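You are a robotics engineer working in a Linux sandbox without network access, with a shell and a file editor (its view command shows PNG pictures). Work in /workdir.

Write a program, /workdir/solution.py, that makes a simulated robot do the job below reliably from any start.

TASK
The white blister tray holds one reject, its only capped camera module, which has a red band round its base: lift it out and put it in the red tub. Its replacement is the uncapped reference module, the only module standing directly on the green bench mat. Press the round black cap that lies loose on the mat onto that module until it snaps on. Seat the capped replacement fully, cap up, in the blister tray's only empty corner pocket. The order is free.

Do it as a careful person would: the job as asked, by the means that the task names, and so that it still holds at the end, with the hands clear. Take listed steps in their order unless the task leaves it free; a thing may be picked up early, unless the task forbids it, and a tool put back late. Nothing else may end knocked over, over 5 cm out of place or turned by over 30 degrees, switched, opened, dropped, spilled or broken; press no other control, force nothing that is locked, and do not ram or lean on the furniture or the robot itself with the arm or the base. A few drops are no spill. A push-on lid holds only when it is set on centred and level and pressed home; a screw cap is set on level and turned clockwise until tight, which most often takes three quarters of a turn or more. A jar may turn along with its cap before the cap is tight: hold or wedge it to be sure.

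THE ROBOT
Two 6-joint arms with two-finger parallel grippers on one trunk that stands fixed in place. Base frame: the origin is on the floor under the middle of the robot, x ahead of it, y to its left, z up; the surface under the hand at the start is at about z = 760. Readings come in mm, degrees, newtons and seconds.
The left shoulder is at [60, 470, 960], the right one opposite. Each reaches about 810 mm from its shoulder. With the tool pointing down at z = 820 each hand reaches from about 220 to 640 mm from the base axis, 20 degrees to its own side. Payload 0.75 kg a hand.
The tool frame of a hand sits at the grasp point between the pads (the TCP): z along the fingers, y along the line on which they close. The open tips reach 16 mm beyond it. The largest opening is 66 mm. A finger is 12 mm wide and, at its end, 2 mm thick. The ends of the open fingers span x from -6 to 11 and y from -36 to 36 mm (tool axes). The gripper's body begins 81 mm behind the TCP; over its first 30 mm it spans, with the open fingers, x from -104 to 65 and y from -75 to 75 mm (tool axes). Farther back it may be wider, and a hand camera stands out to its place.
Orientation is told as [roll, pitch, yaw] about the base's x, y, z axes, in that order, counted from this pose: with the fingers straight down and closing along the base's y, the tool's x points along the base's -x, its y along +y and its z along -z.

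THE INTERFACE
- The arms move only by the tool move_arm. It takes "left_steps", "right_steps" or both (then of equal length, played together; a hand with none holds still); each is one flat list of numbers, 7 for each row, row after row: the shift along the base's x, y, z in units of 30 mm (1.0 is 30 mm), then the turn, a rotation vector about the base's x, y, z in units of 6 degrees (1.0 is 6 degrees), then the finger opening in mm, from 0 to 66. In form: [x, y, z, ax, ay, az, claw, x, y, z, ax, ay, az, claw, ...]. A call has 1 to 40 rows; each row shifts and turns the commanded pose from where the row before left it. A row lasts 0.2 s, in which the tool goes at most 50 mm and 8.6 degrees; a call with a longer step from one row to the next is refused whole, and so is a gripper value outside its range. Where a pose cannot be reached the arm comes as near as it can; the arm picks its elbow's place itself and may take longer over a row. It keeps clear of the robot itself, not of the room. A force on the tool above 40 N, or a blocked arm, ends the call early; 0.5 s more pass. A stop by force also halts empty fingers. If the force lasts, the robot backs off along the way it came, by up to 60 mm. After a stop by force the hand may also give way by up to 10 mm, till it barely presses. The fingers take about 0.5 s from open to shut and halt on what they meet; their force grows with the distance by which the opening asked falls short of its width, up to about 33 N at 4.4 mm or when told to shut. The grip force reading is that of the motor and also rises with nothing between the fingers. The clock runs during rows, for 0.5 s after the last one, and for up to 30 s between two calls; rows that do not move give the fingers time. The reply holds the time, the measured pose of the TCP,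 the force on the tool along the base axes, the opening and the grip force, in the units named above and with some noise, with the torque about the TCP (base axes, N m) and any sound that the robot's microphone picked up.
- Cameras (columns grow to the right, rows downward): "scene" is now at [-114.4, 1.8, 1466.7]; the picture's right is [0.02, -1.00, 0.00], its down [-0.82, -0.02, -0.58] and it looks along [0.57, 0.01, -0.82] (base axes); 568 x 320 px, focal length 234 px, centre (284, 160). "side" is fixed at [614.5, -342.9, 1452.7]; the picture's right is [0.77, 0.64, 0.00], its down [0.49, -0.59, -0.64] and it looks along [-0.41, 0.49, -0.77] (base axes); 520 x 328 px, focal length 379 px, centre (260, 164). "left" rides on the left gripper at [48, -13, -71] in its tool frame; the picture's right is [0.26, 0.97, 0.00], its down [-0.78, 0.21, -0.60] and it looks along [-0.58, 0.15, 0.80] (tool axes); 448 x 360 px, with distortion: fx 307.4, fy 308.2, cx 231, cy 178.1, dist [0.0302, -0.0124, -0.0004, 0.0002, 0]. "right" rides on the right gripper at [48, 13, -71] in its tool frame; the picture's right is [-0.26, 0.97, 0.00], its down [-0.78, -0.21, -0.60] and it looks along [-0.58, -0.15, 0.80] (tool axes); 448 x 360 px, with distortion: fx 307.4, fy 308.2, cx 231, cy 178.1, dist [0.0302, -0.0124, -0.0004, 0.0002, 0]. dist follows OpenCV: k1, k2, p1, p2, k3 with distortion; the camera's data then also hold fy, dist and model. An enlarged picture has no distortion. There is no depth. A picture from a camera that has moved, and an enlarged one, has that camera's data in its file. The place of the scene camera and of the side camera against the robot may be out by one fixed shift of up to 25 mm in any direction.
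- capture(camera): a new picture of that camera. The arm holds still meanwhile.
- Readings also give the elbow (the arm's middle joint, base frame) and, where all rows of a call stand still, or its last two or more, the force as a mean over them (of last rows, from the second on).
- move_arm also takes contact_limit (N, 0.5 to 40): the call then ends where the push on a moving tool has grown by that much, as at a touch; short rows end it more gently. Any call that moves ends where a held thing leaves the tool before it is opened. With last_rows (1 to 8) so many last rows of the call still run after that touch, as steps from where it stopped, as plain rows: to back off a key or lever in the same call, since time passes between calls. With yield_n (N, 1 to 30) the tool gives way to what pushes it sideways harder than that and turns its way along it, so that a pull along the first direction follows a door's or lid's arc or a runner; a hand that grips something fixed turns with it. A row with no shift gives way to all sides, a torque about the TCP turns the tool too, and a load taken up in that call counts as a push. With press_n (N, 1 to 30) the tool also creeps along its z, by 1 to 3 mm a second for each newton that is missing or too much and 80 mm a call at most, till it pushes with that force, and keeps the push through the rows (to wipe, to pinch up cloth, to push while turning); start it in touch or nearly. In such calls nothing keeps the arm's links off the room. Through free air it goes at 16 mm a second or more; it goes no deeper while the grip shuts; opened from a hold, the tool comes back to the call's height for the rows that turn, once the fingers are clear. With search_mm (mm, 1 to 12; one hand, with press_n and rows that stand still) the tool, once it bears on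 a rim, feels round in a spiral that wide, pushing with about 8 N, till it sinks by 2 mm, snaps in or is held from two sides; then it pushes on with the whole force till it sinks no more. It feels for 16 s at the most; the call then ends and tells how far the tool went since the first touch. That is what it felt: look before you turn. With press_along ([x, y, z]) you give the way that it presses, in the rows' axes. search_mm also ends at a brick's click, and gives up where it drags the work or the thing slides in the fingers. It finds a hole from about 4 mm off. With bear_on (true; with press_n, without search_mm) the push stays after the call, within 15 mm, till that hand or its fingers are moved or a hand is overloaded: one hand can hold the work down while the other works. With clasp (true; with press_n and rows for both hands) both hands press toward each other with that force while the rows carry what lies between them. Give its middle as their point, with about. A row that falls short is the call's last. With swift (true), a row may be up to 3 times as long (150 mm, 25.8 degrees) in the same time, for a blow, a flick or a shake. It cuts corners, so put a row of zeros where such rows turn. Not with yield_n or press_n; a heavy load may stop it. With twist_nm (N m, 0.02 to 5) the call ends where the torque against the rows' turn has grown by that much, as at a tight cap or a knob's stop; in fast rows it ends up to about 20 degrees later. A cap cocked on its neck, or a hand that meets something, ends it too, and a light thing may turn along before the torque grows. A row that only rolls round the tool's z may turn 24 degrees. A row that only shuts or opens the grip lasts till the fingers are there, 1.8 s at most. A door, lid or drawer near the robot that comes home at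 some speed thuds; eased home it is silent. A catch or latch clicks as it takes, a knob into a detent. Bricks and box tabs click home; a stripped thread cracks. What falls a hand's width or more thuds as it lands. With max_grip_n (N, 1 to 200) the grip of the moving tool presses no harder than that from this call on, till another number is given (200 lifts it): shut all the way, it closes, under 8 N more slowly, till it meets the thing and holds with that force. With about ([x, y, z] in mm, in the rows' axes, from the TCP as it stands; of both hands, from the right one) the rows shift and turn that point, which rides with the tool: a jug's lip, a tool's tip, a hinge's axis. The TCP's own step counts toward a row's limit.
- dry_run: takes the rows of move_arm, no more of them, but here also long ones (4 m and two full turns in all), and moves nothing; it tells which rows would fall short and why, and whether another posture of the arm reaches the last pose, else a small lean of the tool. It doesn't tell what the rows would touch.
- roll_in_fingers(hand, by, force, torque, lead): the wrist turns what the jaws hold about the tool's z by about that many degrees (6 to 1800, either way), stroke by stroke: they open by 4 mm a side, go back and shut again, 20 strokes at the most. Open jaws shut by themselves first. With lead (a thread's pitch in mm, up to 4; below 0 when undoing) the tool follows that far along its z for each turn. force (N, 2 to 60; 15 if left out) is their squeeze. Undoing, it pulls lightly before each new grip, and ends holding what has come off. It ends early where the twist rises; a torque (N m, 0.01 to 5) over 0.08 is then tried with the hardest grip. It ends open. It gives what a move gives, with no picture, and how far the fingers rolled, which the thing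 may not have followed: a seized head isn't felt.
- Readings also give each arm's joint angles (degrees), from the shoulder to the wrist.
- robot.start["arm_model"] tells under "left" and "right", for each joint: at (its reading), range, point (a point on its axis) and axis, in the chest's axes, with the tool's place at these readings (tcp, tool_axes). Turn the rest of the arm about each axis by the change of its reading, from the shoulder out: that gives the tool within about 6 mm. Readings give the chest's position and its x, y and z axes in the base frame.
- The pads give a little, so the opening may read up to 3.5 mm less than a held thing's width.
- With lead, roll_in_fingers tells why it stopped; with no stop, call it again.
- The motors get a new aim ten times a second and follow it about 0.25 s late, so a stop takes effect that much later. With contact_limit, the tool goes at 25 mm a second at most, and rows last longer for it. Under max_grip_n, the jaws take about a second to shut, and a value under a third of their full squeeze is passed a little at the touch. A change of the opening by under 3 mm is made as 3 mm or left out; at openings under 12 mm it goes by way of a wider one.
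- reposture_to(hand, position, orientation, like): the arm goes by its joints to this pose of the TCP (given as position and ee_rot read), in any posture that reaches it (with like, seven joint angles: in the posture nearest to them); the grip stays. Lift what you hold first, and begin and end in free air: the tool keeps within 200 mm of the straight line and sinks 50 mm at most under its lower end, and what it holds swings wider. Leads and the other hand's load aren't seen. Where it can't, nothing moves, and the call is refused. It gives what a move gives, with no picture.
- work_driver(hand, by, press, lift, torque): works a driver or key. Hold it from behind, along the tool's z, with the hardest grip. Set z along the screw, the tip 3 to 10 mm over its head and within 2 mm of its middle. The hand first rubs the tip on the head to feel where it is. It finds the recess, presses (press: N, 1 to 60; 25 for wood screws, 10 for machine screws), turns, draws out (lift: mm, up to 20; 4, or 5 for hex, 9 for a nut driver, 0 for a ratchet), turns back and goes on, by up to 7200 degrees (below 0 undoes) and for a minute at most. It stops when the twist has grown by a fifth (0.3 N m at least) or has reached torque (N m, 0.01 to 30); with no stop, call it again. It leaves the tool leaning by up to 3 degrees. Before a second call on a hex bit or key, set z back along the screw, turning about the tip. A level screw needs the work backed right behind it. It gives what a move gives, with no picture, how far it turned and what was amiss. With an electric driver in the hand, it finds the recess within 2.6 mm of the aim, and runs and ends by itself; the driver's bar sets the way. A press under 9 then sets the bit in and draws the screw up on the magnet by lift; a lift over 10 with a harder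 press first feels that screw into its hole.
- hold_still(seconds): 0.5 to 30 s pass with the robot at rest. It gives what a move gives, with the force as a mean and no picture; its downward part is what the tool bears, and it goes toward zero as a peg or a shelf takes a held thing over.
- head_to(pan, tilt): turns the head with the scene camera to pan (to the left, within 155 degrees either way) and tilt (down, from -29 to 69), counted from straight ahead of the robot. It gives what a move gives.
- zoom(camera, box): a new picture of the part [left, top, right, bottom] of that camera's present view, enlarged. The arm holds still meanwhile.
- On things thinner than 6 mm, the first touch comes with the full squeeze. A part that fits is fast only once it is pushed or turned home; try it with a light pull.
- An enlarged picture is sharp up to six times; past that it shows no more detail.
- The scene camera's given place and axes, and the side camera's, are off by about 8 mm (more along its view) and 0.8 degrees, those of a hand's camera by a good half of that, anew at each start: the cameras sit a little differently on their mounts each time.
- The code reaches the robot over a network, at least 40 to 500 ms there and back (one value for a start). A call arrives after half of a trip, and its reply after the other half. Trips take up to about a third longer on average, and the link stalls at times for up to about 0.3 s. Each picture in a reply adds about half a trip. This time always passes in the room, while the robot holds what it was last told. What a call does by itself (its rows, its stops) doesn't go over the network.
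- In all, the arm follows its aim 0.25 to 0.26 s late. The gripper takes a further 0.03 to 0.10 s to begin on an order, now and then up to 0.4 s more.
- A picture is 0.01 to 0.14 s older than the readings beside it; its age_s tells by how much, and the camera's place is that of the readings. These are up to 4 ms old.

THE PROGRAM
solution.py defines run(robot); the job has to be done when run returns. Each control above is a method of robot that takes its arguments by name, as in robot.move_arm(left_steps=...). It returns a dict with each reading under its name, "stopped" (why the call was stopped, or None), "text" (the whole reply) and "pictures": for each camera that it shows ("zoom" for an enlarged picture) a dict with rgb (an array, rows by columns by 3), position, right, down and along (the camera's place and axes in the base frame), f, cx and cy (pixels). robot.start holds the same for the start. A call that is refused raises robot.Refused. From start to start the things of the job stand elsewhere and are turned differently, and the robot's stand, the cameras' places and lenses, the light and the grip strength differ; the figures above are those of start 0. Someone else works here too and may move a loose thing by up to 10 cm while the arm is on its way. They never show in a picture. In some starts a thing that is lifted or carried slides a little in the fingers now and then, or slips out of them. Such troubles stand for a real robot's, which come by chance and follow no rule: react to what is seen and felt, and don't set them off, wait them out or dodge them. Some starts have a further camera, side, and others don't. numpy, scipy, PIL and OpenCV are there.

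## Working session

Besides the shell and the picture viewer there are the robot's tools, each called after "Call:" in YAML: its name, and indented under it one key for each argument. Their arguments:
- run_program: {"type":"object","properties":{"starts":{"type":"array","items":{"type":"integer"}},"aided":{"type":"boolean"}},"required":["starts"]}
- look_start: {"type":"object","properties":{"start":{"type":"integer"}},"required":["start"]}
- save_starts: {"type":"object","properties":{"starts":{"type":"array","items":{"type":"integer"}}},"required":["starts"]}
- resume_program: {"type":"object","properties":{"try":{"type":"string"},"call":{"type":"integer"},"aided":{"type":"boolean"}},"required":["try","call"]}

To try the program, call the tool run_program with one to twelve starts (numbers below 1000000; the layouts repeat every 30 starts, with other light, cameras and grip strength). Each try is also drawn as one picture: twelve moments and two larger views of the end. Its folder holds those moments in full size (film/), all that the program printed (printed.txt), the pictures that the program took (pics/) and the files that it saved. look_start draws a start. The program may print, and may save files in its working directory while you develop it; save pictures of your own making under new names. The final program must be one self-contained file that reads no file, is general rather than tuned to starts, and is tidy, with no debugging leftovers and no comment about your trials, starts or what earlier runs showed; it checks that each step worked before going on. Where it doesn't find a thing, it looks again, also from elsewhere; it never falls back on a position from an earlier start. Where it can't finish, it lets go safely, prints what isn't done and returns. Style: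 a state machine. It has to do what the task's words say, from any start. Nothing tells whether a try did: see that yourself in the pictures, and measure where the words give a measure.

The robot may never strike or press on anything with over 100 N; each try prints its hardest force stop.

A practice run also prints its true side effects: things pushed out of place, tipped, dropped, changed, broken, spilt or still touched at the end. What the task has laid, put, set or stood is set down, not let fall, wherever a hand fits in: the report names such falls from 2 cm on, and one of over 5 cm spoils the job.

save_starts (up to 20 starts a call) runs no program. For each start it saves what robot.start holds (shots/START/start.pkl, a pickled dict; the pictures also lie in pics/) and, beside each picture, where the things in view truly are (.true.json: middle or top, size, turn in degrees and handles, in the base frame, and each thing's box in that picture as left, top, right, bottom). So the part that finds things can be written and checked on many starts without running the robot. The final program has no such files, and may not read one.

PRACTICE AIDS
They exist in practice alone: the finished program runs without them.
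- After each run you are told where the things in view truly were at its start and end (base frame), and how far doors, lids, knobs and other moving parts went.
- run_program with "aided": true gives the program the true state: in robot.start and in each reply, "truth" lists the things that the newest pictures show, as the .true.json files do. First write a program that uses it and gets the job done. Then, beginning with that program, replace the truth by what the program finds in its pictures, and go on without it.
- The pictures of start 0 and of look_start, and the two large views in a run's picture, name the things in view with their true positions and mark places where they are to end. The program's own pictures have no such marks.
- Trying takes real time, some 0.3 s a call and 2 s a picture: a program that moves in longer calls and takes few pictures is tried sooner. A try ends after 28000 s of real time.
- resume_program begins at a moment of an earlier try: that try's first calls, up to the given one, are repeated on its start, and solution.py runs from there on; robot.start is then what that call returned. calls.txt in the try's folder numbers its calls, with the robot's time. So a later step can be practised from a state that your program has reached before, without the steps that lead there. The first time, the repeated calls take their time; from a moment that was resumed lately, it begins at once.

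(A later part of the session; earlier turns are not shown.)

View /workdir/runs/029_start45/film.png

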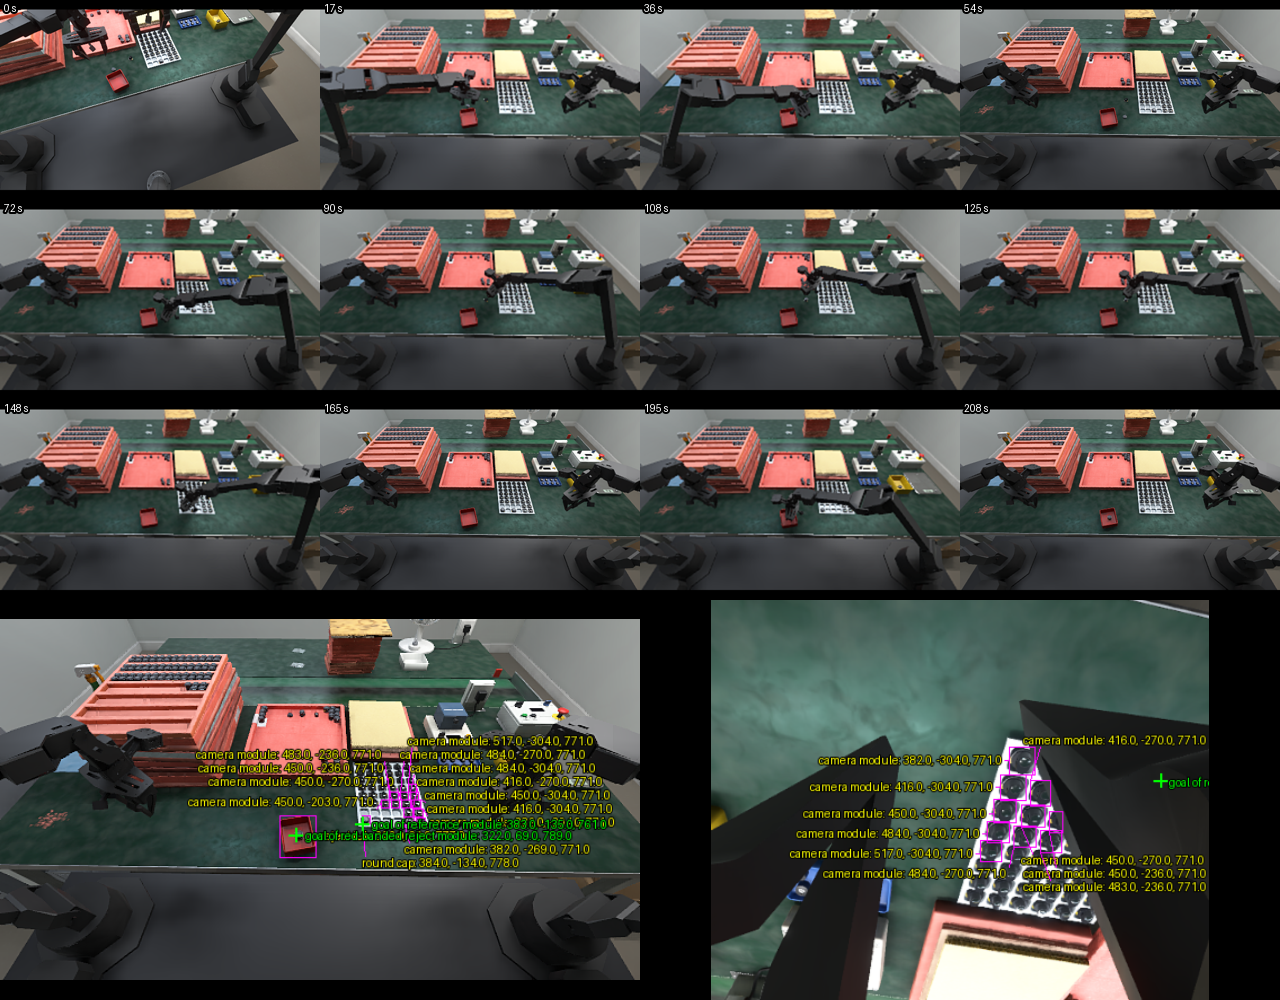

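```bash
cd /workdir; cat src/10_core.py src/20_arm.py src/30_fit.py
```

```text
import contextlib
import copy
import enum
import itertools
import math
from dataclasses import dataclass

import cv2
import numpy as np
from scipy import ndimage
from scipy.spatial.transform import Rotation

# ---------------------------------------------------------------------------
# Geometry (mm, degrees, base frame)
# ---------------------------------------------------------------------------

UP = np.array([0.0, 0.0, 1.0])
BENCH_Z = 760.0
UPSIDE_DOWN = np.diag([-1.0, 1.0, -1.0])    # the axes of a tool that points straight down


def unit(v):
    return v / np.linalg.norm(v, axis=-1, keepdims=True)


def turn(rotvec):
    """Rotation matrix of a rotation vector in radians."""
    return cv2.Rodrigues(np.asarray(rotvec, float))[0]


def turn_between(first, second):
    """Rotation vector, in radians, that takes one orientation to another."""
    return Rotation.from_matrix(second @ first.T).as_rotvec()


def swing(a, b):
    """The least rotation that takes the direction a to the direction b."""
    axis = np.cross(a, b)
    size = np.linalg.norm(axis)
    return np.eye(3) if size < 1e-9 else turn(axis / size * math.atan2(size, a @ b))


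def angle_between(a, b):
    return math.degrees(math.atan2(np.linalg.norm(np.cross(a, b)), a @ b))


def tool_pose(yaw, tilt):
    """Tool axes with a level closing line and the fingers leaning toward yaw."""
    return Rotation.from_euler("ZY", [yaw, -tilt], degrees=True).as_matrix() @ UPSIDE_DOWN


def yawed(yaw):
    return turn(UP * math.radians(yaw))


def wrapped(angle):
    return (angle + 180) % 360 - 180


def at_height(point, z):
    return np.array([point[0], point[1], z], float)


def flat_distance(a, b):
    return math.hypot(a[0] - b[0], a[1] - b[1])


class Pose:
    """Place and axes of a thing; its third axis points up."""

    def __init__(self, origin, axes=None):
        self.origin = np.array(origin, float)
        self.axes = np.eye(3) if axes is None else axes

    @property
    def up(self):
        return self.axes[:, 2]

    @property
    def yaw(self):
        return math.degrees(math.atan2(self.axes[1, 0], self.axes[0, 0]))

    def to_world(self, points):
        return np.asarray(points, float) @ self.axes.T + self.origin

    def to_local(self, points):
        return (np.asarray(points, float) - self.origin) @ self.axes

    def carry(self, local):
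        """The pose in the world of one that is given in this frame."""
        return Pose(self.to_world(local.origin), self.axes @ local.axes)

    def relative(self, pose):
        return Pose(self.to_local(pose.origin), self.axes.T @ pose.axes)

    def moved(self, shift):
        return Pose(self.origin + shift, self.axes)


class View:
    """A picture with its camera, free of lens distortion."""

    def __init__(self, picture):
        self.position = np.array(picture["position"], float)
        u, _, v = np.linalg.svd(np.array([picture[k] for k in ("right", "down", "along")], float))
        self.axes = u @ v
        self.f, self.cx, self.cy = picture["f"], picture["cx"], picture["cy"]
        rgb = np.ascontiguousarray(picture["rgb"], np.uint8)
        self.height, self.width = rgb.shape[:2]
        if picture.get("dist") is not None:
            lens = np.array([[self.f, 0, self.cx], [0, picture.get("fy", self.f), self.cy], [0, 0, 1]])
            ideal = np.array([[self.f, 0, self.cx], [0, self.f, self.cy], [0, 0, 1]])
            grid = cv2.initUndistortRectifyMap(lens, np.array(picture["dist"], float), None, ideal,
                                               (self.width, self.height), cv2.CV_32FC1)
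            rgb = cv2.remap(rgb, *grid, cv2.INTER_CUBIC, borderMode=cv2.BORDER_REPLICATE)
        self.rgb = rgb
        self.slopes = {}
        self.hidden = np.zeros(rgb.shape[:2], np.uint8)

    @property
    def pose(self):
        return Pose(self.position, self.axes.T)

    def placed(self, pose):
        """The same camera somewhere else, to work out where things will show."""
        camera = copy.copy(self)
        camera.position, camera.axes = pose.origin, pose.axes.T
        return camera

    def cover(self, solids):
        """Mask of what convex solids, given by their corners, cover."""
        mask = np.zeros_like(self.hidden)
        for corners in solids:
            pixels = np.clip(self.project(corners), -5000, 5000).astype(np.int32)
            cv2.fillConvexPoly(mask, cv2.convexHull(pixels), 255)
        return mask

    def without(self, solids):
        """The same picture with all hidden that the solids cover."""
        view = copy.copy(self)
        view.hidden = self.hidden | self.cover(solids)
        return view

    def blurred_slopes(self, sigma):
        """Slopes of brightness and greenness to the right and downward, scaled to the blur."""
        if sigma not in self.slopes:
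            image = shades(self, sigma)
            self.slopes[sigma] = np.dstack([cv2.Sobel(image, -1, *way) for way in ((1, 0), (0, 1))]) * (sigma / 8)
        return self.slopes[sigma]

    def depth(self, points):
        return (np.asarray(points, float) - self.position) @ self.axes[2]

    def project(self, points):
        local = (np.asarray(points, float) - self.position) @ self.axes.T
        return local[..., :2] / np.maximum(local[..., 2:], 1.0) * self.f + (self.cx, self.cy)

    def rays(self, pixels):
        xy = (np.asarray(pixels, float) - (self.cx, self.cy)) / self.f
        return np.concatenate([xy, np.ones_like(xy[..., :1])], -1) @ self.axes

    def on_plane(self, pixels, z):
        rays = self.rays(pixels)
        return self.position + rays * ((z - self.position[2]) / rays[..., 2:])

    def inside(self, pixels, margin=0):
        u, v = pixels[..., 0], pixels[..., 1]
        return (u >= margin) & (u <= self.width - 1 - margin) & (v >= margin) & (v <= self.height - 1 - margin)

    def clear(self, pixels, margin=0):
        """Which pixels are within the picture and not marked as hidden."""
        return self.inside(pixels, margin) & (sample(self.hidden, pixels) == 0)

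    def box_round(self, point, radius):
        """Zoom box that holds a ball round the point."""
        u, v = self.project(point)
        half_h = min(max(radius * self.f / max(self.depth(point), 1.0), self.height / 12), self.height / 2)
        half_w = half_h * self.width / self.height
        u, v = np.clip(u, half_w, self.width - half_w), np.clip(v, half_h, self.height - half_h)
        return [max(0, int(u - half_w)), max(0, int(v - half_h)),
                min(self.width, int(u + half_w)), min(self.height, int(v + half_h))]


# ---------------------------------------------------------------------------
# Arms
# ---------------------------------------------------------------------------

JOINTS = [0, 1, 3, 4, 5, 6]                                  # the six that move
DEAD_BAND = np.array([0.17, 1.05, 0.36, 0.06, 0.06, 0.06])  # degrees by which friction makes a joint trail
STIFFNESS = np.array([2.4, 2.4, 2.4, 0.8, 0.8, 0.4])        # N m for each degree


class Kinematics:
    def __init__(self, model, chest):
        self.home = np.array(model["at"])[JOINTS]
        self.low, self.high = np.array(model["range"])[JOINTS].T
        self.points = np.array(model["point"])[JOINTS] + chest
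        self.axes = unit(np.array(model["axis"])[JOINTS])
        self.tcp = np.array(model["tcp"]) + chest
        u, _, v = np.linalg.svd(np.array(model["tool_axes"]).T)
        self.tool = u @ v
        self.shoulder = self.points[1]

    def forward(self, q):
        """Pose of the tool and its Jacobian at the joint angles q."""
        rot, shift, axes, points = np.eye(3), np.zeros(3), [], []
        for axis, point, angle in zip(self.axes, self.points, np.radians(q - self.home)):
            axes.append(rot @ axis)
            points.append(rot @ point + shift)
            step = turn(axis * angle)
            shift = shift + rot @ (point - step @ point)
            rot = rot @ step
        tcp, axes = rot @ self.tcp + shift, np.array(axes)
        return Pose(tcp, rot @ self.tool), np.vstack([np.cross(axes, tcp - np.array(points)).T, axes.T])

    def inverse(self, goal, seed):
        """Joint angles near the seed for a pose, or None if it is out of reach."""
        q = np.array(seed, float)
        weight = np.array([1, 1, 1, 200, 200, 200.0])
        for _ in range(40):
            pose, jacobian = self.forward(q)
            miss = np.r_[goal.origin - pose.origin, turn_between(pose.axes, goal.axes)] * weight
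            if np.abs(miss).max() < 0.005:
                return q
            jacobian = jacobian * weight[:, None]
            step = np.degrees(np.linalg.solve(jacobian.T @ jacobian + 4 * np.eye(6), jacobian.T @ miss))
            q += step * min(1.0, 20 / np.abs(step).max())
        return None


class Setback(Exception):
    """A step went wrong; the job is looked over again."""


class OutOfSight(Setback):
    """A thing is not seen where it should be."""


class OutOfReach(Setback):
    """A move was not begun, since the arm cannot make it."""


class Arm:
    """One arm, moved so that its joints' friction is made up for."""

    def __init__(self, robot, side):
        self.robot, self.side = robot, side
        self.kin = Kinematics(robot.start["arm_model"][side], np.array(robot.start["chest position"]))
        self.opening = 66.0
        self.read(robot.start)
        self.command = self.q.copy()
        self.lens = View(robot.start["pictures"][side])
        self.mount = self.lens.pose.relative(self.tool)     # the tool as it is read, from the camera
        self.fingers = self.mount                           # the tool as it is seen

    def read(self, reply):
        self.reply = reply
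        turned = Rotation.from_euler("xyz", reply[self.side + "_ee_rot"], degrees=True).as_matrix()
        self.tool = Pose(reply[self.side + "_position"], turned @ UPSIDE_DOWN)
        self.width = reply[self.side + "_width"]
        self.force = np.array(reply.get(self.side + "_mean force", reply[self.side + "_force"]), float)
        angles = np.array(reply[self.side + "_joint angles"])[JOINTS]
        solved = self.kin.inverse(self.tool, angles)
        self.q = angles if solved is None else solved

    def solve(self, pose, seed):
        q = self.kin.inverse(pose, seed)
        if q is None:
            raise OutOfReach(f"the {self.side} arm cannot reach {np.round(pose.origin)}")
        return q

    def play(self, commands, **options):
        """Sends joint commands as rows of move_arm."""
        pose, rows = self.kin.forward(self.command)[0], []
        for q in commands:
            following = self.kin.forward(q)[0]
            shift, spin = following.origin - pose.origin, np.degrees(turn_between(pose.axes, following.axes))
            parts = int(max(np.linalg.norm(shift) / 48, np.linalg.norm(spin) / 8.2)) + 1
            rows += [[*(shift / parts / 30), *(spin / parts / 6), self.opening]] * parts
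            pose = following
        self.command = commands[-1]
        for first in range(0, len(rows), 40):
            steps = [float(x) for row in rows[first:first + 40] for x in row]
            self.read(self.robot.move_arm(**{self.side + "_steps": steps}, **options))
            if self.reply["stopped"]:
                self.command = self.q.copy()
                raise Setback(f"the {self.side} arm was stopped: {self.reply['stopped']}")

    def travel(self, poses, pace):
        """Leads the joints along straight lines through the poses, at so many mm a row."""
        pose, q, commands = self.tool, self.q, []
        anchor, lead = q, np.clip(self.command - q, -DEAD_BAND, DEAD_BAND)
        for goal in poses:
            shift, spin = goal.origin - pose.origin, turn_between(pose.axes, goal.axes)
            count = int(max(np.linalg.norm(shift) / pace, np.degrees(np.linalg.norm(spin)) / 4.5)) + 1
            shares = np.arange(1, count + 1) / count
            if count > 2:
                shares = np.r_[0.4 / count, shares[:-1], 1 - 0.3 / count, 1.0]
            for share in shares:
                q = self.solve(Pose(pose.origin + shift * share, turn(spin * share) @ pose.axes), q)
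                moving = np.abs(q - anchor) > 0.08
                lead, anchor = np.where(moving, np.sign(q - anchor) * DEAD_BAND, lead), np.where(moving, q, anchor)
                commands.append(q + lead)
            pose = goal
        self.play(commands + commands[-1:])
        self.command = self.q + lead

    def go(self, *poses, within=4.0, pace=22.0):
        """Moves through the poses, and corrects until the last is reached within so many mm."""
        goal = poses[-1]
        self.travel(poses, pace)
        for _ in range(4):
            miss = np.linalg.norm(goal.origin - self.tool.origin)
            skew = math.degrees(np.linalg.norm(turn_between(self.tool.axes, goal.axes)))
            if miss < within and skew < 0.3 + within / 3:
                break
            if miss > 40:
                raise Setback(f"the {self.side} arm fell short of {np.round(goal.origin)}")
            self.travel([goal], pace)

    def advance(self, point, pace=5.0):
        """Goes on to a point without turning. It is exact while every joint keeps its way."""
        pose, shift = self.kin.forward(self.command)[0], point - self.tool.origin
        count = max(1, int(np.linalg.norm(shift) / pace))
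        commands = [self.solve(pose.moved(shift * (k + 1) / count), self.command) for k in range(count)]
        self.play(commands + commands[-1:])
        F = yawed(self.bearing(point)).T; print("    adv", self.side, F @ shift, F @ (self.tool.origin - point), round(self.reach(point)))  #dbg

    def sink(self, shift):
        """Goes on straight down by a few mm. The base joint and the elbow, which hardly have to
        move for that, are left without lead, or they would creep on."""
        lead = (self.command - self.q) * (0, 1, 0.15, 1, 1, 1)
        steps = [self.solve(self.tool.moved(shift * share), self.q) + lead for share in (0.0, 0.5, 1.0)]
        point = self.tool.origin + shift  #dbg
        self.play(steps + steps[-1:])
        F = yawed(self.bearing(point)).T; print("    snk", self.side, F @ shift, F @ (self.tool.origin - point), round(self.reach(point)))  #dbg

    def lean(self, rest, force):
        """The command that makes the tool push with a force, from a command that pushes with none."""
        jacobian = self.kin.forward(self.q)[1]
        return rest + (jacobian[:3].T @ force) / 1000 / STIFFNESS

    def set_opening(self, opening, **options):
        self.opening = float(opening)
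        self.play([self.command] * 3, **options)

    def camera_at(self, tool):
        return self.lens.placed(tool.carry(self.mount.relative(Pose((0, 0, 0)))))

    def look(self, point=None, radius=None):
        """A picture from the hand's camera, enlarged round a point if one is given."""
        if point is None:
            return View(self.robot.capture(camera=self.side)["pictures"][self.side])
        box = self.camera_at(self.tool).box_round(point, radius)
        return View(self.robot.zoom(camera=self.side, box=box)["pictures"]["zoom"])


# ---------------------------------------------------------------------------
# Fitting edge models to pictures
# ---------------------------------------------------------------------------

BRIGHTER, DARKER, GREENER, ANY = (1.0, 0.0), (-1.0, 0.0), (0.0, 1.0), (0.0, 0.0)


class Edges:
    """Edge points of a model, each with the change that the picture shows along `across`."""

    def __init__(self, points, along, across, change=ANY):
        self.points = np.asarray(points, float).reshape(-1, 3)
        self.along = np.broadcast_to(along, self.points.shape).astype(float)
        self.across = np.broadcast_to(across, self.points.shape).astype(float)
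        self.change = np.broadcast_to(change, (len(self.points), 2)).astype(float)

    def __getitem__(self, keep):
        return Edges(self.points[keep], self.along[keep], self.across[keep], self.change[keep])

    @staticmethod
    def join(parts):
        return Edges(*(np.concatenate([getattr(p, k) for p in parts]) for k in ("points", "along", "across", "change")))

    @staticmethod
    def line(start, end, across, change, spacing):
        start, end = np.array(start, float), np.array(end, float)
        count = max(2, int(np.linalg.norm(end - start) / spacing) + 1)
        return Edges(np.linspace(start, end, count), unit(end - start), across, change)

    @staticmethod
    def ring(radius, z, change, count=72):
        angles = (np.arange(count) + 0.5) * 2 * math.pi / count
        out = np.c_[np.cos(angles), np.sin(angles), np.zeros(count)]
        return Edges(out * radius + UP * z, np.cross(UP, out), out, change)

    def arc(self, eye, least=-1.0, most=1.0):
        """The points that face the eye by so much: 1 is right toward it, -1 right away."""
        facing = (unit((eye - self.points) * (1, 1, 0)) * self.across).sum(1)
        return self[(facing >= least) & (facing <= most)]

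    def raised(self, height):
        return Edges(self.points + UP * height, self.along, self.across, self.change)

    def seen_from(self, eye, solids):
        """Drops the points that lie behind solids, given as upright cylinders (radius, low, high)."""
        seen = np.ones(len(self.points), bool)
        slope = (eye - self.points) / np.maximum(eye[2] - self.points[:, 2:], 1e-3)
        for radius, low, high in solids:
            rise = np.linspace(low, high, 12) - self.points[:, 2:]
            x, y = (self.points[:, k:k + 1] + slope[:, k:k + 1] * rise for k in (0, 1))
            seen &= ~((rise > 0.2) & (np.hypot(x, y) < radius)).any(1)
        return self[seen]


def sample(image, pixels):
    flat = pixels.reshape(-1, 2).astype(np.float32)
    grid = np.pad(flat, ((0, -len(flat) % 1024), (0, 0))).reshape(-1, 1024, 2)
    values = cv2.remap(image, grid, None, cv2.INTER_LINEAR, borderMode=cv2.BORDER_REPLICATE)
    return values.reshape(-1, *image.shape[2:])[:len(flat)].reshape(*pixels.shape[:-1], *image.shape[2:])


def smooth(image, sigma):
    return cv2.GaussianBlur(image.astype(np.float32), (0, 0), sigma)


def shades(view, sigma=0.7):
    """Brightness and greenness of a picture."""
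    rgb = view.rgb.astype(np.float32)
    return np.dstack([smooth(rgb.mean(2), sigma), smooth(2 * (rgb[..., 1] - rgb[..., 0]), max(sigma, 1.1))])


def trace(view, pose, edges):
    """The edge points within the picture, their pixels and the picture's directions across them."""
    points = pose.to_world(edges.points)
    pixels = view.project(points)
    along = unit(view.project(points + 0.05 * edges.along @ pose.axes.T) - pixels + 1e-12)
    normals = np.c_[along[:, 1], -along[:, 0]]
    across = view.project(points + 0.05 * edges.across @ pose.axes.T) - pixels
    normals *= np.where((normals * across).sum(1) < 0, -1, 1)[:, None]
    keep = view.clear(pixels, 3) & (view.depth(points) > 20)
    return edges[keep], pixels[keep], normals[keep]


def response(slope, change):
    """How well slopes (points, places, shades) show the change expected at each point."""
    signed = (slope * change[:, None]).sum(-1)
    return np.where(change.any(1)[:, None], signed, 0.7 * np.linalg.norm(slope, axis=-1))


def search_edges(view, edges, pose, shifts, sigma, full):
    """Scores, from 0 to 1, for the pose moved by each of the shifts. An edge counts in full
    from the slope `full` on, in a picture blurred by sigma."""
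    image = view.blurred_slopes(sigma)
    edges, _, normals = trace(view, pose, edges)
    if len(normals) < 12:
        return np.zeros(len(shifts))
    points, scores = pose.to_world(edges.points), []
    for part in np.array_split(shifts, len(shifts) * len(points) // 300000 + 1):
        pixels = view.project(points[:, None] + part[None])
        slopes = sample(image, pixels)
        across = slopes[..., :2] * normals[:, None, :1] + slopes[..., 2:] * normals[:, None, 1:]
        along = slopes[..., :2] * normals[:, None, 1:] - slopes[..., 2:] * normals[:, None, :1]
        value = response(across, edges.change) - 0.5 * np.abs(response(along, edges.change))
        scores.append((value / (np.abs(value) + full) * view.inside(pixels)).mean(0))
    return np.concatenate(scores)


def shifts_in_view(view, point, across, along, step, depth_step):
    """A grid of shifts across and along the line of sight to a point."""
    sight = unit(point - view.position)
    first = unit(np.cross(sight, view.axes[1]))
    a, b = (np.arange(-int(r / s), int(r / s) + 1) * s for r, s in ((across, step), (along, depth_step)))
    return np.stack(np.meshgrid(a, a, b), -1).reshape(-1, 3) @ np.array([first, np.cross(sight, first), sight])


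def fit_edges(view, model, pose, reaches, shift_sd, turn_sd, floor=2.5, prior=None):
    """Refines a pose so that model(pose), a set of Edges, lies on the picture's edges.

    Each pass searches `reach` mm to either side. The pose is held near the prior by the standard
    deviations in mm and, about its own axes, in degrees. Returns the pose and the share of edge
    points that found their edge."""
    image, prior, share = shades(view), prior or pose, 0.0
    stiffness = 1 / np.r_[np.broadcast_to(shift_sd, 3), np.radians(np.broadcast_to(turn_sd, 3))]
    for reach in reaches:
        edges, pixels, normals = trace(view, pose, model(pose))
        if len(pixels) < 12:
            return pose, 0.0
        scale = view.f / view.depth(pose.to_world(edges.points))
        span = np.clip(reach * scale, 1.5, 40)
        offsets = np.arange(-int(2 * span.max()) - 1, int(2 * span.max()) + 2) / 2
        spots = pixels[:, None] + normals[:, None] * offsets[None, :, None]
        aside, ahead = np.c_[-normals[:, 1], normals[:, 0]][:, None], 0.75 * normals[:, None]
        slope = response(sum(sample(image, spots + k * aside + ahead) - sample(image, spots + k * aside - ahead)
                             for k in (-1.2, 0, 1.2)) / 4.5, edges.change)
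        peak = np.zeros_like(slope, bool)
        peak[:, 1:-1] = (slope[:, 1:-1] >= slope[:, :-2]) & (slope[:, 1:-1] > slope[:, 2:]) & (slope[:, 1:-1] > floor)
        near = np.abs(offsets) / span[:, None]
        merit = np.where(peak & (near <= 1), np.sqrt(np.maximum(slope, 0)) * np.exp(-near ** 2), 0)
        best, found = np.clip(merit.argmax(1), 1, len(offsets) - 2), merit.max(1) > 0
        low, mid, high = (slope[np.arange(len(best)), best + k] for k in (-1, 0, 1))
        bend = np.minimum(low - 2 * mid + high, -1e-6)
        targets = pixels + normals * (offsets[best] + np.clip(0.25 * (low - high) / bend, -0.25, 0.25))[:, None]
        trust = found * np.clip(mid / (3 * floor), 0, 1)
        for _ in range(4):
            points = pose.to_world(edges.points)
            now = view.project(points)
            miss = ((targets - now) * normals).sum(1)
            outward = (normals * (now - (view.cx, view.cy))).sum(1)[:, None]
            pull = (normals @ view.axes[:2] * view.f - outward * view.axes[2]) / view.depth(points)[:, None]
            frame = np.kron(np.eye(2), pose.axes)
            jacobian = np.c_[pull, np.cross(points - pose.origin, pull)] @ frame
            weight = trust / (1 + (miss / np.maximum(0.4 * span, 0.6)) ** 2) ** 2
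            drift = np.r_[prior.origin - pose.origin, turn_between(pose.axes, prior.axes)] @ frame
            step = np.linalg.solve(jacobian.T @ (jacobian * weight[:, None]) + np.diag(stiffness ** 2),
                                   jacobian.T @ (weight * miss) + stiffness ** 2 * drift)
            pose = Pose(pose.origin + pose.axes @ step[:3], pose.axes @ turn(step[3:]))
        share = float(np.mean(found & (np.abs(miss) < np.maximum(1.0, 0.15 * scale))))
    return pose, share
```

```bash
cd /workdir; wc -c src/*; cat src/40_models.py src/50_find.py
```

```text
 6583 src/10_core.py
 8573 src/20_arm.py
 8594 src/30_fit.py
11647 src/40_models.py
10940 src/50_find.py
 6614 src/60_survey.py
18076 src/70_hand.py
 6454 src/80_plan.py
14274 src/90_job.py
91755 total


# ---------------------------------------------------------------------------
# Shapes of the fingers, the cap, the modules, the tray and the tub
# ---------------------------------------------------------------------------

TIP = np.array([2.85, 0.0, 16.0])     # the middle between the fingertips, in tool axes
CAP_RADIUS, CAP_HEIGHT = 11.875, 11.25
MODULE_RADIUS, MODULE_HEIGHT = 12.6, 20.0
CAP_SEAT = 12.0               # height of a seated cap's lower rim above the module's foot
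PITCH, ROWS, COLUMNS, TRAY_BORDER, POCKET_RIM = 33.75, 8, 6, 21.9, 14.83
TRAY_SIZE = np.array([ROWS - 1, COLUMNS - 1]) * PITCH + 2 * TRAY_BORDER
TRAY_HEIGHT, POCKET_DEPTH = 11.0, 10.0
TUB_SIZE, TUB_HEIGHT = np.array([90.0, 110.0]), 35.0

MODULE_SOLIDS = [(11.6, 8.8, 11.5), (10.0, 11.5, 20.8)]


def finger_edges(opening):
    """Outline of both fingertips, in tool axes, as the hand's camera sees it."""
    parts = []
    for side in (-1, 1):
        near, far = (TIP + (x, side * opening / 2, 0) for x in (5.08, -5.08))
        outer = near + (0, side * 1.37, 0)
        out_way, in_way = np.array([0.189, side * 0.443, -1]), np.array([-0.351, side * 0.096, -1])
        parts += [Edges.line(near - (0.8, 0, 0), far + (0.8, 0, 0), UP, ANY, 0.4),
                  Edges.line(outer + out_way, outer + 24 * out_way, (0, side, 0), ANY, 0.8),
                  Edges.line(far + in_way, far + 28 * in_way, (-1, 0, 0), ANY, 1.0)]
    return Edges.join(parts)


def finger_solids(opening):
    """Corners of the space that each finger takes up, in tool axes."""
    return [np.array([TIP + (x * (6.5 + spread * rise), side * (opening / 2 + y + flare * rise), 1.5 - rise)
                      for rise in (0, 62) for x, spread in ((1, 0.19), (-1, 0.36))
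                      for y, flare in ((-1.5, 0.09), (3, 0.45))]) for side in (-1, 1)]


def box_corners(size, height):
    return np.array(list(itertools.product((-size[0] / 2, size[0] / 2), (-size[1] / 2, size[1] / 2), (0, height))))


def cap_edges(eye):
    """The rings on a cap's top, from the middle of its lower rim."""
    ring = Edges.ring
    return Edges.join([
        ring(7.16, CAP_HEIGHT, BRIGHTER).arc(eye, most=0), ring(6.14, 11.15, DARKER).arc(eye, 0.3),
        ring(9.84, 11.05, DARKER).arc(eye, 0.3), ring(9.84, 11.05, ANY).arc(eye, most=0.3),
        ring(10.67, 7.93, BRIGHTER).arc(eye, 0.1),
        ring(CAP_RADIUS, 7.43, DARKER).arc(eye, 0.3), ring(CAP_RADIUS, 7.43, ANY).arc(eye, -0.2, 0.3)])


def mouth_edges(eye):
    """The rim of a cap that lies open side up."""
    ring = Edges.ring
    return Edges.join([
        ring(11.8, 0, DARKER).arc(eye, 0.1), ring(11.8, 0, ANY).arc(eye, most=0.1),
        ring(10.55, 0, BRIGHTER).arc(eye, most=0.2), ring(10.55, 0, ANY).arc(eye, 0.2)])


def module_edges(eye):
    """The light band round the reference module's base, with its bright upper rim."""
    ring = Edges.ring
    return Edges.join([ring(12.6, 1.54, DARKER).arc(eye, 0.2), ring(12.33, 8.84, BRIGHTER, 96),
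                       ring(12.65, 8.84, DARKER, 96).arc(eye, most=0.25)]).seen_from(eye, MODULE_SOLIDS)


def seated_cap_edges(eye):
    return cap_edges(eye - UP * CAP_SEAT).raised(CAP_SEAT)


def band_edges(eye):
    """What shows of the light band under a cap."""
    return module_edges(eye).arc(eye, 0.3)


class Shape:
    """A turned part, with its origin in the middle of its foot."""

    def __init__(self, name, outline, rings, banded, standing, upturned=None):
        self.name, self.outline = name, np.array(outline)
        self.standing, self.upturned = standing, upturned   # give the edges that show best in these poses
        self.height = outline[-1][1]
        self.middle = UP * self.height / 2
        self.hull = np.concatenate([Edges.ring(radius, z, ANY, 16).points for radius, z in outline])
        parts = [Edges.ring(radius, z, ANY, 48) for radius, z in rings]
        for z, way in BAND_RIMS if banded else ():
            rim = Edges.ring(MODULE_RADIUS, z, ANY, 64)
            parts.append(Edges(rim.points, rim.along, way, DARKER))
        self.rings = Edges.join(parts)

    def tumbled(self, eye):
        """Its rings and the outline of its walls, as far as they show from any side."""
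        parts, bearing, distance = [self.rings], math.atan2(eye[1], eye[0]), math.hypot(eye[0], eye[1])
        for (radius, low), (above, high) in zip(self.outline, self.outline[1:]):
            for side in (-1, 1) if radius == above and distance > 3 * radius else ():
                out = turn(UP * (bearing + side * math.acos(radius / distance)))[:, 0]
                parts.append(Edges.line(out * radius + UP * (low + 0.4), out * radius + UP * (high - 0.4), out, ANY, 1.0))
        edges = Edges.join(parts)
        sight = edges.points[:, None] + unit(eye - edges.points)[:, None] * np.arange(0.7, 24, 1.2)[:, None]
        solid = np.interp(sight[..., 2], self.outline[:, 1], self.outline[:, 0], 0, 0)
        return edges[~(np.hypot(sight[..., 0], sight[..., 1]) < solid - 0.2).any(1)]

    def edges_for(self, pose):
        if abs(pose.up[2]) < 0.82:
            return self.tumbled
        return self.standing if pose.up[2] > 0 else self.upturned or self.tumbled

    def underside(self, pose):
        """The point below its middle that is level with its lowest point."""
        return at_height(pose.to_world(self.middle), pose.to_world(self.hull)[:, 2].min())


def on_module(profile):
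    return [(radius, z + CAP_SEAT) for radius, z in profile]


BAND_RIMS = [(1.5, -UP), (8.87, UP)]
CAP_OUTLINE = [(CAP_RADIUS, 0.0), (CAP_RADIUS, 7.43), (10.67, 7.93), (10.67, 10.3), (9.84, 11.05)]
CAP_RINGS = [(11.8, 0.0), (10.6, 0.0), (CAP_RADIUS, 7.43), (10.8, 8.0), (9.84, 11.05), (7.16, CAP_HEIGHT)]
BASE_OUTLINE = [(11.85, 0.7), (MODULE_RADIUS, 1.5), (MODULE_RADIUS, 8.87), (11.6, 8.9), (11.6, 11.5)]
BARREL_OUTLINE = [(10.0, 11.6), (10.0, MODULE_HEIGHT)]
CAPPED_FORM = (BASE_OUTLINE + on_module(CAP_OUTLINE), BASE_OUTLINE[:1] + on_module(CAP_RINGS), True)

CAP = Shape("loose cap", CAP_OUTLINE, CAP_RINGS, False, cap_edges, mouth_edges)
MODULE = Shape("uncapped module", BASE_OUTLINE + BARREL_OUTLINE, BASE_OUTLINE[::4] + BARREL_OUTLINE[1:], True, module_edges)
CAPPED = Shape("capped module", *CAPPED_FORM, seated_cap_edges)
REPLACEMENT = Shape("capped replacement", *CAPPED_FORM, lambda eye: Edges.join([seated_cap_edges(eye), band_edges(eye)]))


def stands(pose):
    return angle_between(pose.up, UP) < 15


def seen_by(view, edges):
    """The model that fit_edges takes, for edges that depend on the eye's place."""
    return lambda pose: edges(pose.to_local(view.position))


def tub_edges(eye):
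    """The tub's outline: the foot of the walls that face the eye, and the rim of the others."""
    parts = []
    for axis, side in itertools.product((0, 1), (-1, 1)):
        out, along = side * np.eye(3)[[axis, 1 - axis]]
        middle = out * TUB_SIZE[axis] / 2 + UP * (0 if eye @ out > TUB_SIZE[axis] / 2 else TUB_HEIGHT)
        half = along * (TUB_SIZE[1 - axis] / 2 - 10)
        parts.append(Edges.line(middle - half, middle + half, out, GREENER, 1.5))
    return Edges.join(parts)


def pocket_centre(row, column):
    return np.array([(row - (ROWS - 1) / 2) * PITCH, (column - (COLUMNS - 1) / 2) * PITCH, 0.0])


def tray_edges():
    """The tray's outline and the rims of its pockets, from the middle of its top."""
    x, y, _ = pocket_centre(ROWS - 1, COLUMNS - 1) + TRAY_BORDER
    outline, rims = [], []
    for side in (-1, 1):
        outline += [Edges.line((side * x, 5 - y, 0), (side * x, y - 5, 0), (side, 0, 0), DARKER, 2),
                    Edges.line((5 - x, side * y, 0), (x - 5, side * y, 0), (0, side, 0), DARKER, 2)]
        for row, column in np.ndindex(ROWS, COLUMNS):
            for out, along in np.eye(3)[[[0, 1], [1, 0]]]:
                middle = pocket_centre(row, column) + side * POCKET_RIM * out
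                rims.append(Edges.line(middle - 6 * along, middle + 6 * along, side * out, BRIGHTER, 2.9))
    return Edges.join(outline), Edges.join(outline + rims)


TRAY_OUTLINE, TRAY_EDGES = tray_edges()
TRAY_GRID = np.stack(np.meshgrid(*(np.arange(-side / 2, side / 2, 1.5) for side in TRAY_SIZE), [0.0], indexing="ij"), -1)[:, :, 0]


def fit_part(view, edges, guess, across, along, tilt_sd, tilts=(0,), step=0.45):
    """Pose and share of found edges of a cap or module within `across` and `along` mm of a guess.
    The search starts from each pair of the tilts, in degrees."""
    model, scale = seen_by(view, edges), view.f / view.depth(guess.origin)
    shifts = shifts_in_view(view, guess.origin, across, along, step, 5.5 * step)
    middle, starts = UP * np.median(model(guess).points[:, 2]), []
    for tilt in itertools.product(tilts, tilts, [0]):
        axes = guess.axes @ turn(np.radians(tilt))
        pose = Pose(guess.to_world(middle) - axes @ middle, axes)
        scores = search_edges(view, model(pose)[::2], pose, shifts, max(0.8, round(0.45 * step * scale, 1)), 4.0)
        starts.append((scores.max(), pose.moved(shifts[scores.argmax()])))
    start = max(starts, key=lambda found: found[0])[1]
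    return fit_edges(view, model, start, (1.35 * step, 1.35 * step, 0.5, 0.4, 0.3, 0.3), 10.0, tilt_sd)


def fit_tumbled(view, shape, middle, across):
    """Pose and share of found edges of a part that lies anyhow, with its middle near a point."""
    model, blur = seen_by(view, shape.tumbled), round(0.7 * view.f / view.depth(middle), 1)

    def best_fit(poses, shifts, count):
        starts = []
        for pose in poses:
            edges = model(pose)[::2]
            scores = search_edges(view, edges, pose, shifts, blur, 3.0)
            starts.append((scores.max() * len(edges.points) ** 0.5, pose.moved(shifts[scores.argmax()])))
        fits = [fit_edges(view, model, start, (1.6, 1.2, 0.8, 0.6, 0.4, 0.4), 10.0, (15, 15, 0.1), 1.5)
                for _, start in sorted(starts, key=lambda found: -found[0])[:count]]
        return max(fits, key=lambda fit: len(model(fit[0]).points) * (fit[1] - 0.35))

    def posed(middle, axes):
        return Pose(middle - axes @ shape.middle, axes)

    heights = np.linspace(-0.995, 0.995, 160)
    spiral = [turn(UP * 2.4 * k) @ turn((0, math.acos(z), 0)) for k, z in enumerate(heights)]
    rough, _ = best_fit([posed(middle, axes) for axes in spiral], shifts_in_view(view, middle, across, 16, 1.3, 16), 10)
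    nearby = [posed(rough.to_world(shape.middle), rough.axes @ turn(np.radians(tilt)))
              for tilt in itertools.product((-8, 0, 8), (-8, 0, 8), [0])]
    return best_fit(nearby, shifts_in_view(view, middle, 3, 16, 0.7, 4), 4)


def track(view, edges, guess, tilt_sd, tilts=(0,), least=0.5):
    """Pose of a cap or module that is expected at the guess, or None. It searches ever more widely."""
    best = guess, 0.0
    for across in (3, 8, 16):
        fit = fit_part(view, edges, guess, across, min(1.3 * across, 11), tilt_sd, tilts if across < 10 else (0,))
        best = max(best, fit, key=lambda fit: fit[1])
        if best[1] > least + 0.15:
            break
    track.share = (across, round(best[1], 2))  #dbg
    return best[0] if best[1] > least else None


def fit_fingers(view, tool, opening):
    """Where the fingers truly are as the camera sees them, and the share of their outline found."""
    edges = finger_edges(opening)
    shifts = shifts_in_view(view, tool.to_world(TIP), 14, 22, 0.8, 2.0)
    scores = search_edges(view, edges[::2], tool, shifts, 1.2, 3.0)
    fits = [fit_edges(view, lambda pose: edges, tool.moved(shifts[k]), (1.2, 0.8, 0.5, 0.5), 10.0, 0.15)
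            for k in np.argsort(-scores)[:3]]
    return max(fits, key=lambda fit: fit[1])


# ---------------------------------------------------------------------------
# Finding things
# ---------------------------------------------------------------------------

def colours(view):
    """How green against red, and how yellow against blue, each pixel is."""
    rgb = smooth(view.rgb, 1.0)
    return [(rgb[..., 1] - rgb[..., k]) / (rgb.sum(2) + 20) for k in (0, 2)]


class Ground:
    """A picture laid flat on a level plane and sorted into mat, red and grey."""

    def __init__(self, view, middle, reach, step=1.5):
        green, yellow = colours(view)
        level = np.median(green[green > 0.04]) if (green > 0.04).mean() > 0.02 else 0.1
        ticks = np.arange(-reach, reach + step, step)
        self.step = step
        self.points = np.stack(np.meshgrid(middle[0] + ticks, middle[1] + ticks, middle[2:], indexing="ij"), -1)[:, :, 0]
        pixels = view.project(self.points)
        self.seen = view.clear(pixels) & (view.depth(self.points) > 20)
        self.green, yellow = sample(green, pixels), sample(yellow, pixels)
        self.bright = sample(smooth(view.rgb.mean(2), 0.7), pixels)
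        self.mat = self.seen & (self.green > 0.55 * level) & (yellow > -0.1)
        self.red = self.seen & (self.green < -0.07)
        self.grey = self.seen & ~self.mat & ~self.red & (np.abs(yellow) < 0.1)

    def share(self, mask, outer, inner=0.0):
        """The share of a ring round each point that the mask covers."""
        size = int(outer / self.step)
        radii = np.hypot(*np.mgrid[-size:size + 1, -size:size + 1]) * self.step
        ring = ((radii >= inner) & (radii <= outer)).astype(np.float32)
        return cv2.filter2D(mask.astype(np.float32), -1, ring / ring.sum(), borderType=cv2.BORDER_CONSTANT)

    def small_things(self, in_tub=False):
        """Middles of grey things of a cap's size that have mat, or the tub's red, round them."""
        mat, red, seen = (self.share(mask, 29, 23) for mask in (self.mat, self.red, self.seen))
        clear = (mat + (1.0 if in_tub else 0.8) * red) / np.maximum(seen, 0.5)
        score = smooth(self.share(self.grey, 9) * clear, 3 / self.step)
        peaks = (score == ndimage.maximum_filter(score, int(20 / self.step))) & (score > (0.3 if in_tub else 0.42))
        peaks &= (self.share(self.grey, 29, 23) < 0.3) & ((red if in_tub else mat) > 0.25)
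        return self.points[peaks][np.argsort(-score[peaks])]

    def is_solid(self, spot):
        """Whether a spot has black in it or a wide span of brightness, as shadows and reflections have not."""
        distance = np.linalg.norm(self.points - spot, axis=-1)
        around = np.median(self.bright[self.seen & (distance > 23) & (distance < 29)])
        dark, light = np.percentile(self.bright[distance < 14], (8, 95))
        return dark < 0.33 * around or light - dark > 1.1 * around

    def best_box(self, votes, size, yaws, within):
        """The rectangle whose outline best parts the votes for it from those against, and its score."""
        count = int((np.linalg.norm(size) / 2 + 25) / self.step)
        grid = np.stack(np.mgrid[-count:count + 1, -count:count + 1], -1) * self.step
        near = np.linalg.norm(self.points - self.points.mean((0, 1)), axis=-1) <= within
        best = (None, -1.0)
        for yaw in yaws:
            axes = yawed(yaw)
            beyond = (np.abs(grid @ axes[:2, :2]) - size / 2).max(-1)
            inner, outer = (beyond < 0) & (beyond > -25), (beyond > 0) & (beyond < 14)
            kernel = (inner / inner.sum() - outer / outer.sum()) / 2
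            score = near * cv2.filter2D(votes, -1, kernel.astype(np.float32), borderType=cv2.BORDER_CONSTANT)
            if score.max() > best[1]:
                best = (Pose(self.points.reshape(-1, 3)[score.argmax()], axes), float(score.max()))
        return best

    def votes(self, mask):
        """1 where the mask holds, -1 where it is seen not to, and 0 where nothing is seen."""
        return (self.seen * (2.0 * mask - 1)).astype(np.float32)


def find_tub(view, guess, reach, height_sd):
    """The tub's foot, or None. The fit starts from the guess, and from where it is red both
    at the height of the rim and on the mat."""
    foot, rim = (Ground(view, guess.origin + UP * z, reach + 90, 2.5) for z in (0, TUB_HEIGHT))
    votes = np.minimum(foot.votes(foot.red), rim.votes(rim.red))
    rough, score = foot.best_box(votes, TUB_SIZE, range(0, 180, 6), reach)
    fits = [fit_edges(view, seen_by(view, tub_edges), start, (16, 12, 8, 5, 3, 2),
                      (20, 20, height_sd), (height_sd / 2, height_sd / 2, 8), 3)
            for start in (guess, rough, Pose(rough.origin, yawed(rough.yaw + 90)))]
    tub, share = max(fits, key=lambda fit: fit[1])
    print("  tub", tub.origin, round(score, 2), [round(f[1], 2) for f in fits])  #dbg
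    return tub if score > 0.75 or (score > 0.15 and share > 0.6) else None


def rough_tray(view, middle, reach, yaws):
    ground = Ground(view, middle, reach + 200, 3.0)
    return ground.best_box(ground.votes(ground.grey), TRAY_SIZE, yaws, reach)


def find_tray(view, guess, reach, tilt_sd):
    """The tray's top near a guess, and the share of its edges that were found."""
    yaws = guess.yaw + np.arange(-9, 10, 3)
    starts = sorted((rough_tray(view, guess.origin + UP * z, reach, yaws) for z in range(-30, 31, 10)),
                    key=lambda found: -found[1])
    best = guess, 0.0
    for tray, _ in starts:
        tray, _ = fit_edges(view, lambda pose: TRAY_OUTLINE, tray, (12, 12, 8, 4), 30, (tilt_sd, tilt_sd, 5), 8)
        best = max(best, fit_tray(view, tray, (5, 4, 3, 2, 1.5, 1), tilt_sd), key=lambda fit: fit[1])
        if best[1] > 0.8:
            break
    return fit_tray(view, recounted(view, best[0]), (3, 2, 1.5, 1), tilt_sd)


def recounted(view, tray):
    """The pockets repeat, so a fit may be off by one. Shifts it to cover the most white and the least mat."""
    (green, yellow), bright = colours(view), smooth(view.rgb.mean(2), 1.0)

    def under(pose, image):
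        pixels = view.project(pose.to_world(TRAY_GRID[::2, ::2]))
        return sample(image, pixels)[view.clear(pixels)]

    white = (bright > 0.42 * under(tray, bright).max(initial=0)) & (np.abs(green) < 0.04) & (np.abs(yellow) < 0.1)
    votes = white.astype(np.float32) - (green > 0.04)
    shifted = [tray.carry(Pose((x, y, 0))) for x, y in itertools.product((0, -PITCH, PITCH), repeat=2)]
    recounted.scores = [int(under(pose, votes).sum()) for pose in shifted]  #dbg
    return max(shifted, key=lambda pose: under(pose, votes).sum())


def fit_tray(view, guess, reaches, turn_sd):
    return fit_edges(view, lambda pose: TRAY_EDGES, guess, reaches, 10, turn_sd, 2)


def track_tray(view, guess):
    """Pose of the tray that is expected at the guess, or None."""
    tray, share = fit_tray(view, guess, (6, 4, 3, 2, 1.5, 1), 0.5)
    if share < 0.7:
        shifts = shifts_in_view(view, view.on_plane((view.cx, 90), guess.origin[2]), 13, 8, 1.3, 4)
        scores = search_edges(view, TRAY_EDGES[::3], guess, shifts, 2.0, 4.0)
        second = fit_tray(view, guess.moved(shifts[scores.argmax()]), (4, 3, 2, 1.5, 1), 0.5)
        tray, share = max((tray, share), second, key=lambda fit: fit[1])
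    track.share = round(share, 2)  #dbg
    return tray if share > 0.55 else None


def slid_to_height(view, point, z):
    return view.on_plane(view.project(point), z)


def find_standing(view, shape, middle, level):
    """Pose of a part that stands with its middle near a point, or None."""
    pose, share = fit_part(view, shape.standing, Pose(middle - level @ shape.middle, level), 9, 26, 3.0)
    print("  cand", shape.name, middle, pose.origin, pose.up, round(share, 2))  #dbg
    return pose if share > 0.65 and stands(pose) else None


def find_fallen(view, shape, middle, on_tray):
    """Pose of a part that lies anyhow with its middle near a point, or None."""
    for axes in (np.eye(3), UPSIDE_DOWN) if shape.upturned else (np.eye(3),):
        guess = Pose(middle - axes @ shape.middle, axes)
        rough, _ = fit_part(view, shape.edges_for(guess), guess, 13, 26, 6.0, (-18, 0, 18), 0.9)
        pose, share = fit_part(view, shape.edges_for(guess), rough, 3, 8, 6.0)
        print("  coarse", pose.origin, pose.up, round(share, 2))  #dbg
        if share > 0.68:
            return pose
    if shape is CAP and find_standing(view, MODULE, middle, np.eye(3)):
        return None
    pose, share = fit_tumbled(view, shape, middle, 14)
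    print("  tumbled", pose.origin, pose.up, round(share, 2), round(ground_round(view, shape, pose), 2))  #dbg
    if share < 0.48 or shape.edges_for(pose) != shape.tumbled:
        return None
    if on_tray:
        return pose
    if shape is CAP and share + ground_round(view, shape, pose) / 2 < 1.0:
        return None
    too_low = max(0.0, middle[2] - 16 - shape.underside(pose)[2])       # its size tells its distance poorly
    return Pose(slid_to_height(view, pose.origin, pose.origin[2] + too_low), pose.axes)


def ground_round(view, shape, pose):
    """The share of a part's outline beside which the mat's or the tub's colour shows."""
    outside = ~view.cover([pose.to_world(shape.hull)])
    distance = cv2.distanceTransform(outside, cv2.DIST_L2, 3) * view.depth(pose.origin) / view.f
    green = colours(view)[0][(distance > 1) & (distance < 4) & (view.hidden == 0)]
    return np.count_nonzero((green > 0.04) | (green < -0.07)) / max(len(green), 1)


class TrayPicture:
    """The tray's brightness, against that of its white border."""

    def __init__(self, view, tray):
        self.view, self.tray, self.bright = view, tray, smooth(view.rgb.mean(2), 0.7)
        self.white = 1.0
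        self.white = np.median(self.shade(TRAY_OUTLINE.points - 3 * TRAY_OUTLINE.across))

    def shade(self, points):
        return sample(self.bright, self.view.project(self.tray.to_world(points))) / self.white

    def disc(self, pocket, radius, height, percentile):
        points = np.concatenate([Edges.ring(radius * k / 3, height, ANY, 6 * k).points for k in (1, 2, 3)])
        return np.percentile(self.shade(pocket_centre(*pocket) + points), percentile)

    def is_empty(self, pocket):
        """A black module darkens its pocket."""
        return self.disc(pocket, 9, 0, 25) > 0.31

    def cap_grey(self, pocket):
        """A cap's top is lighter than a module's lens."""
        return self.disc(pocket, 5.5, CAPPED.height - POCKET_DEPTH, 30)

    def darkened(self, earlier):
        """The places that have turned darker since an earlier picture, as where a part has fallen."""
        change = smooth(np.maximum(earlier.shade(TRAY_GRID) - self.shade(TRAY_GRID) - 0.15, 0), 4.5)
        peaks = (change == ndimage.maximum_filter(change, 25)) & (change > 0.08)
        print("  darkened", np.sort(change[change == ndimage.maximum_filter(change, 25)])[::-1][:4])  #dbg
        return self.tray.to_world(TRAY_GRID[peaks][np.argsort(-change[peaks])])
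```

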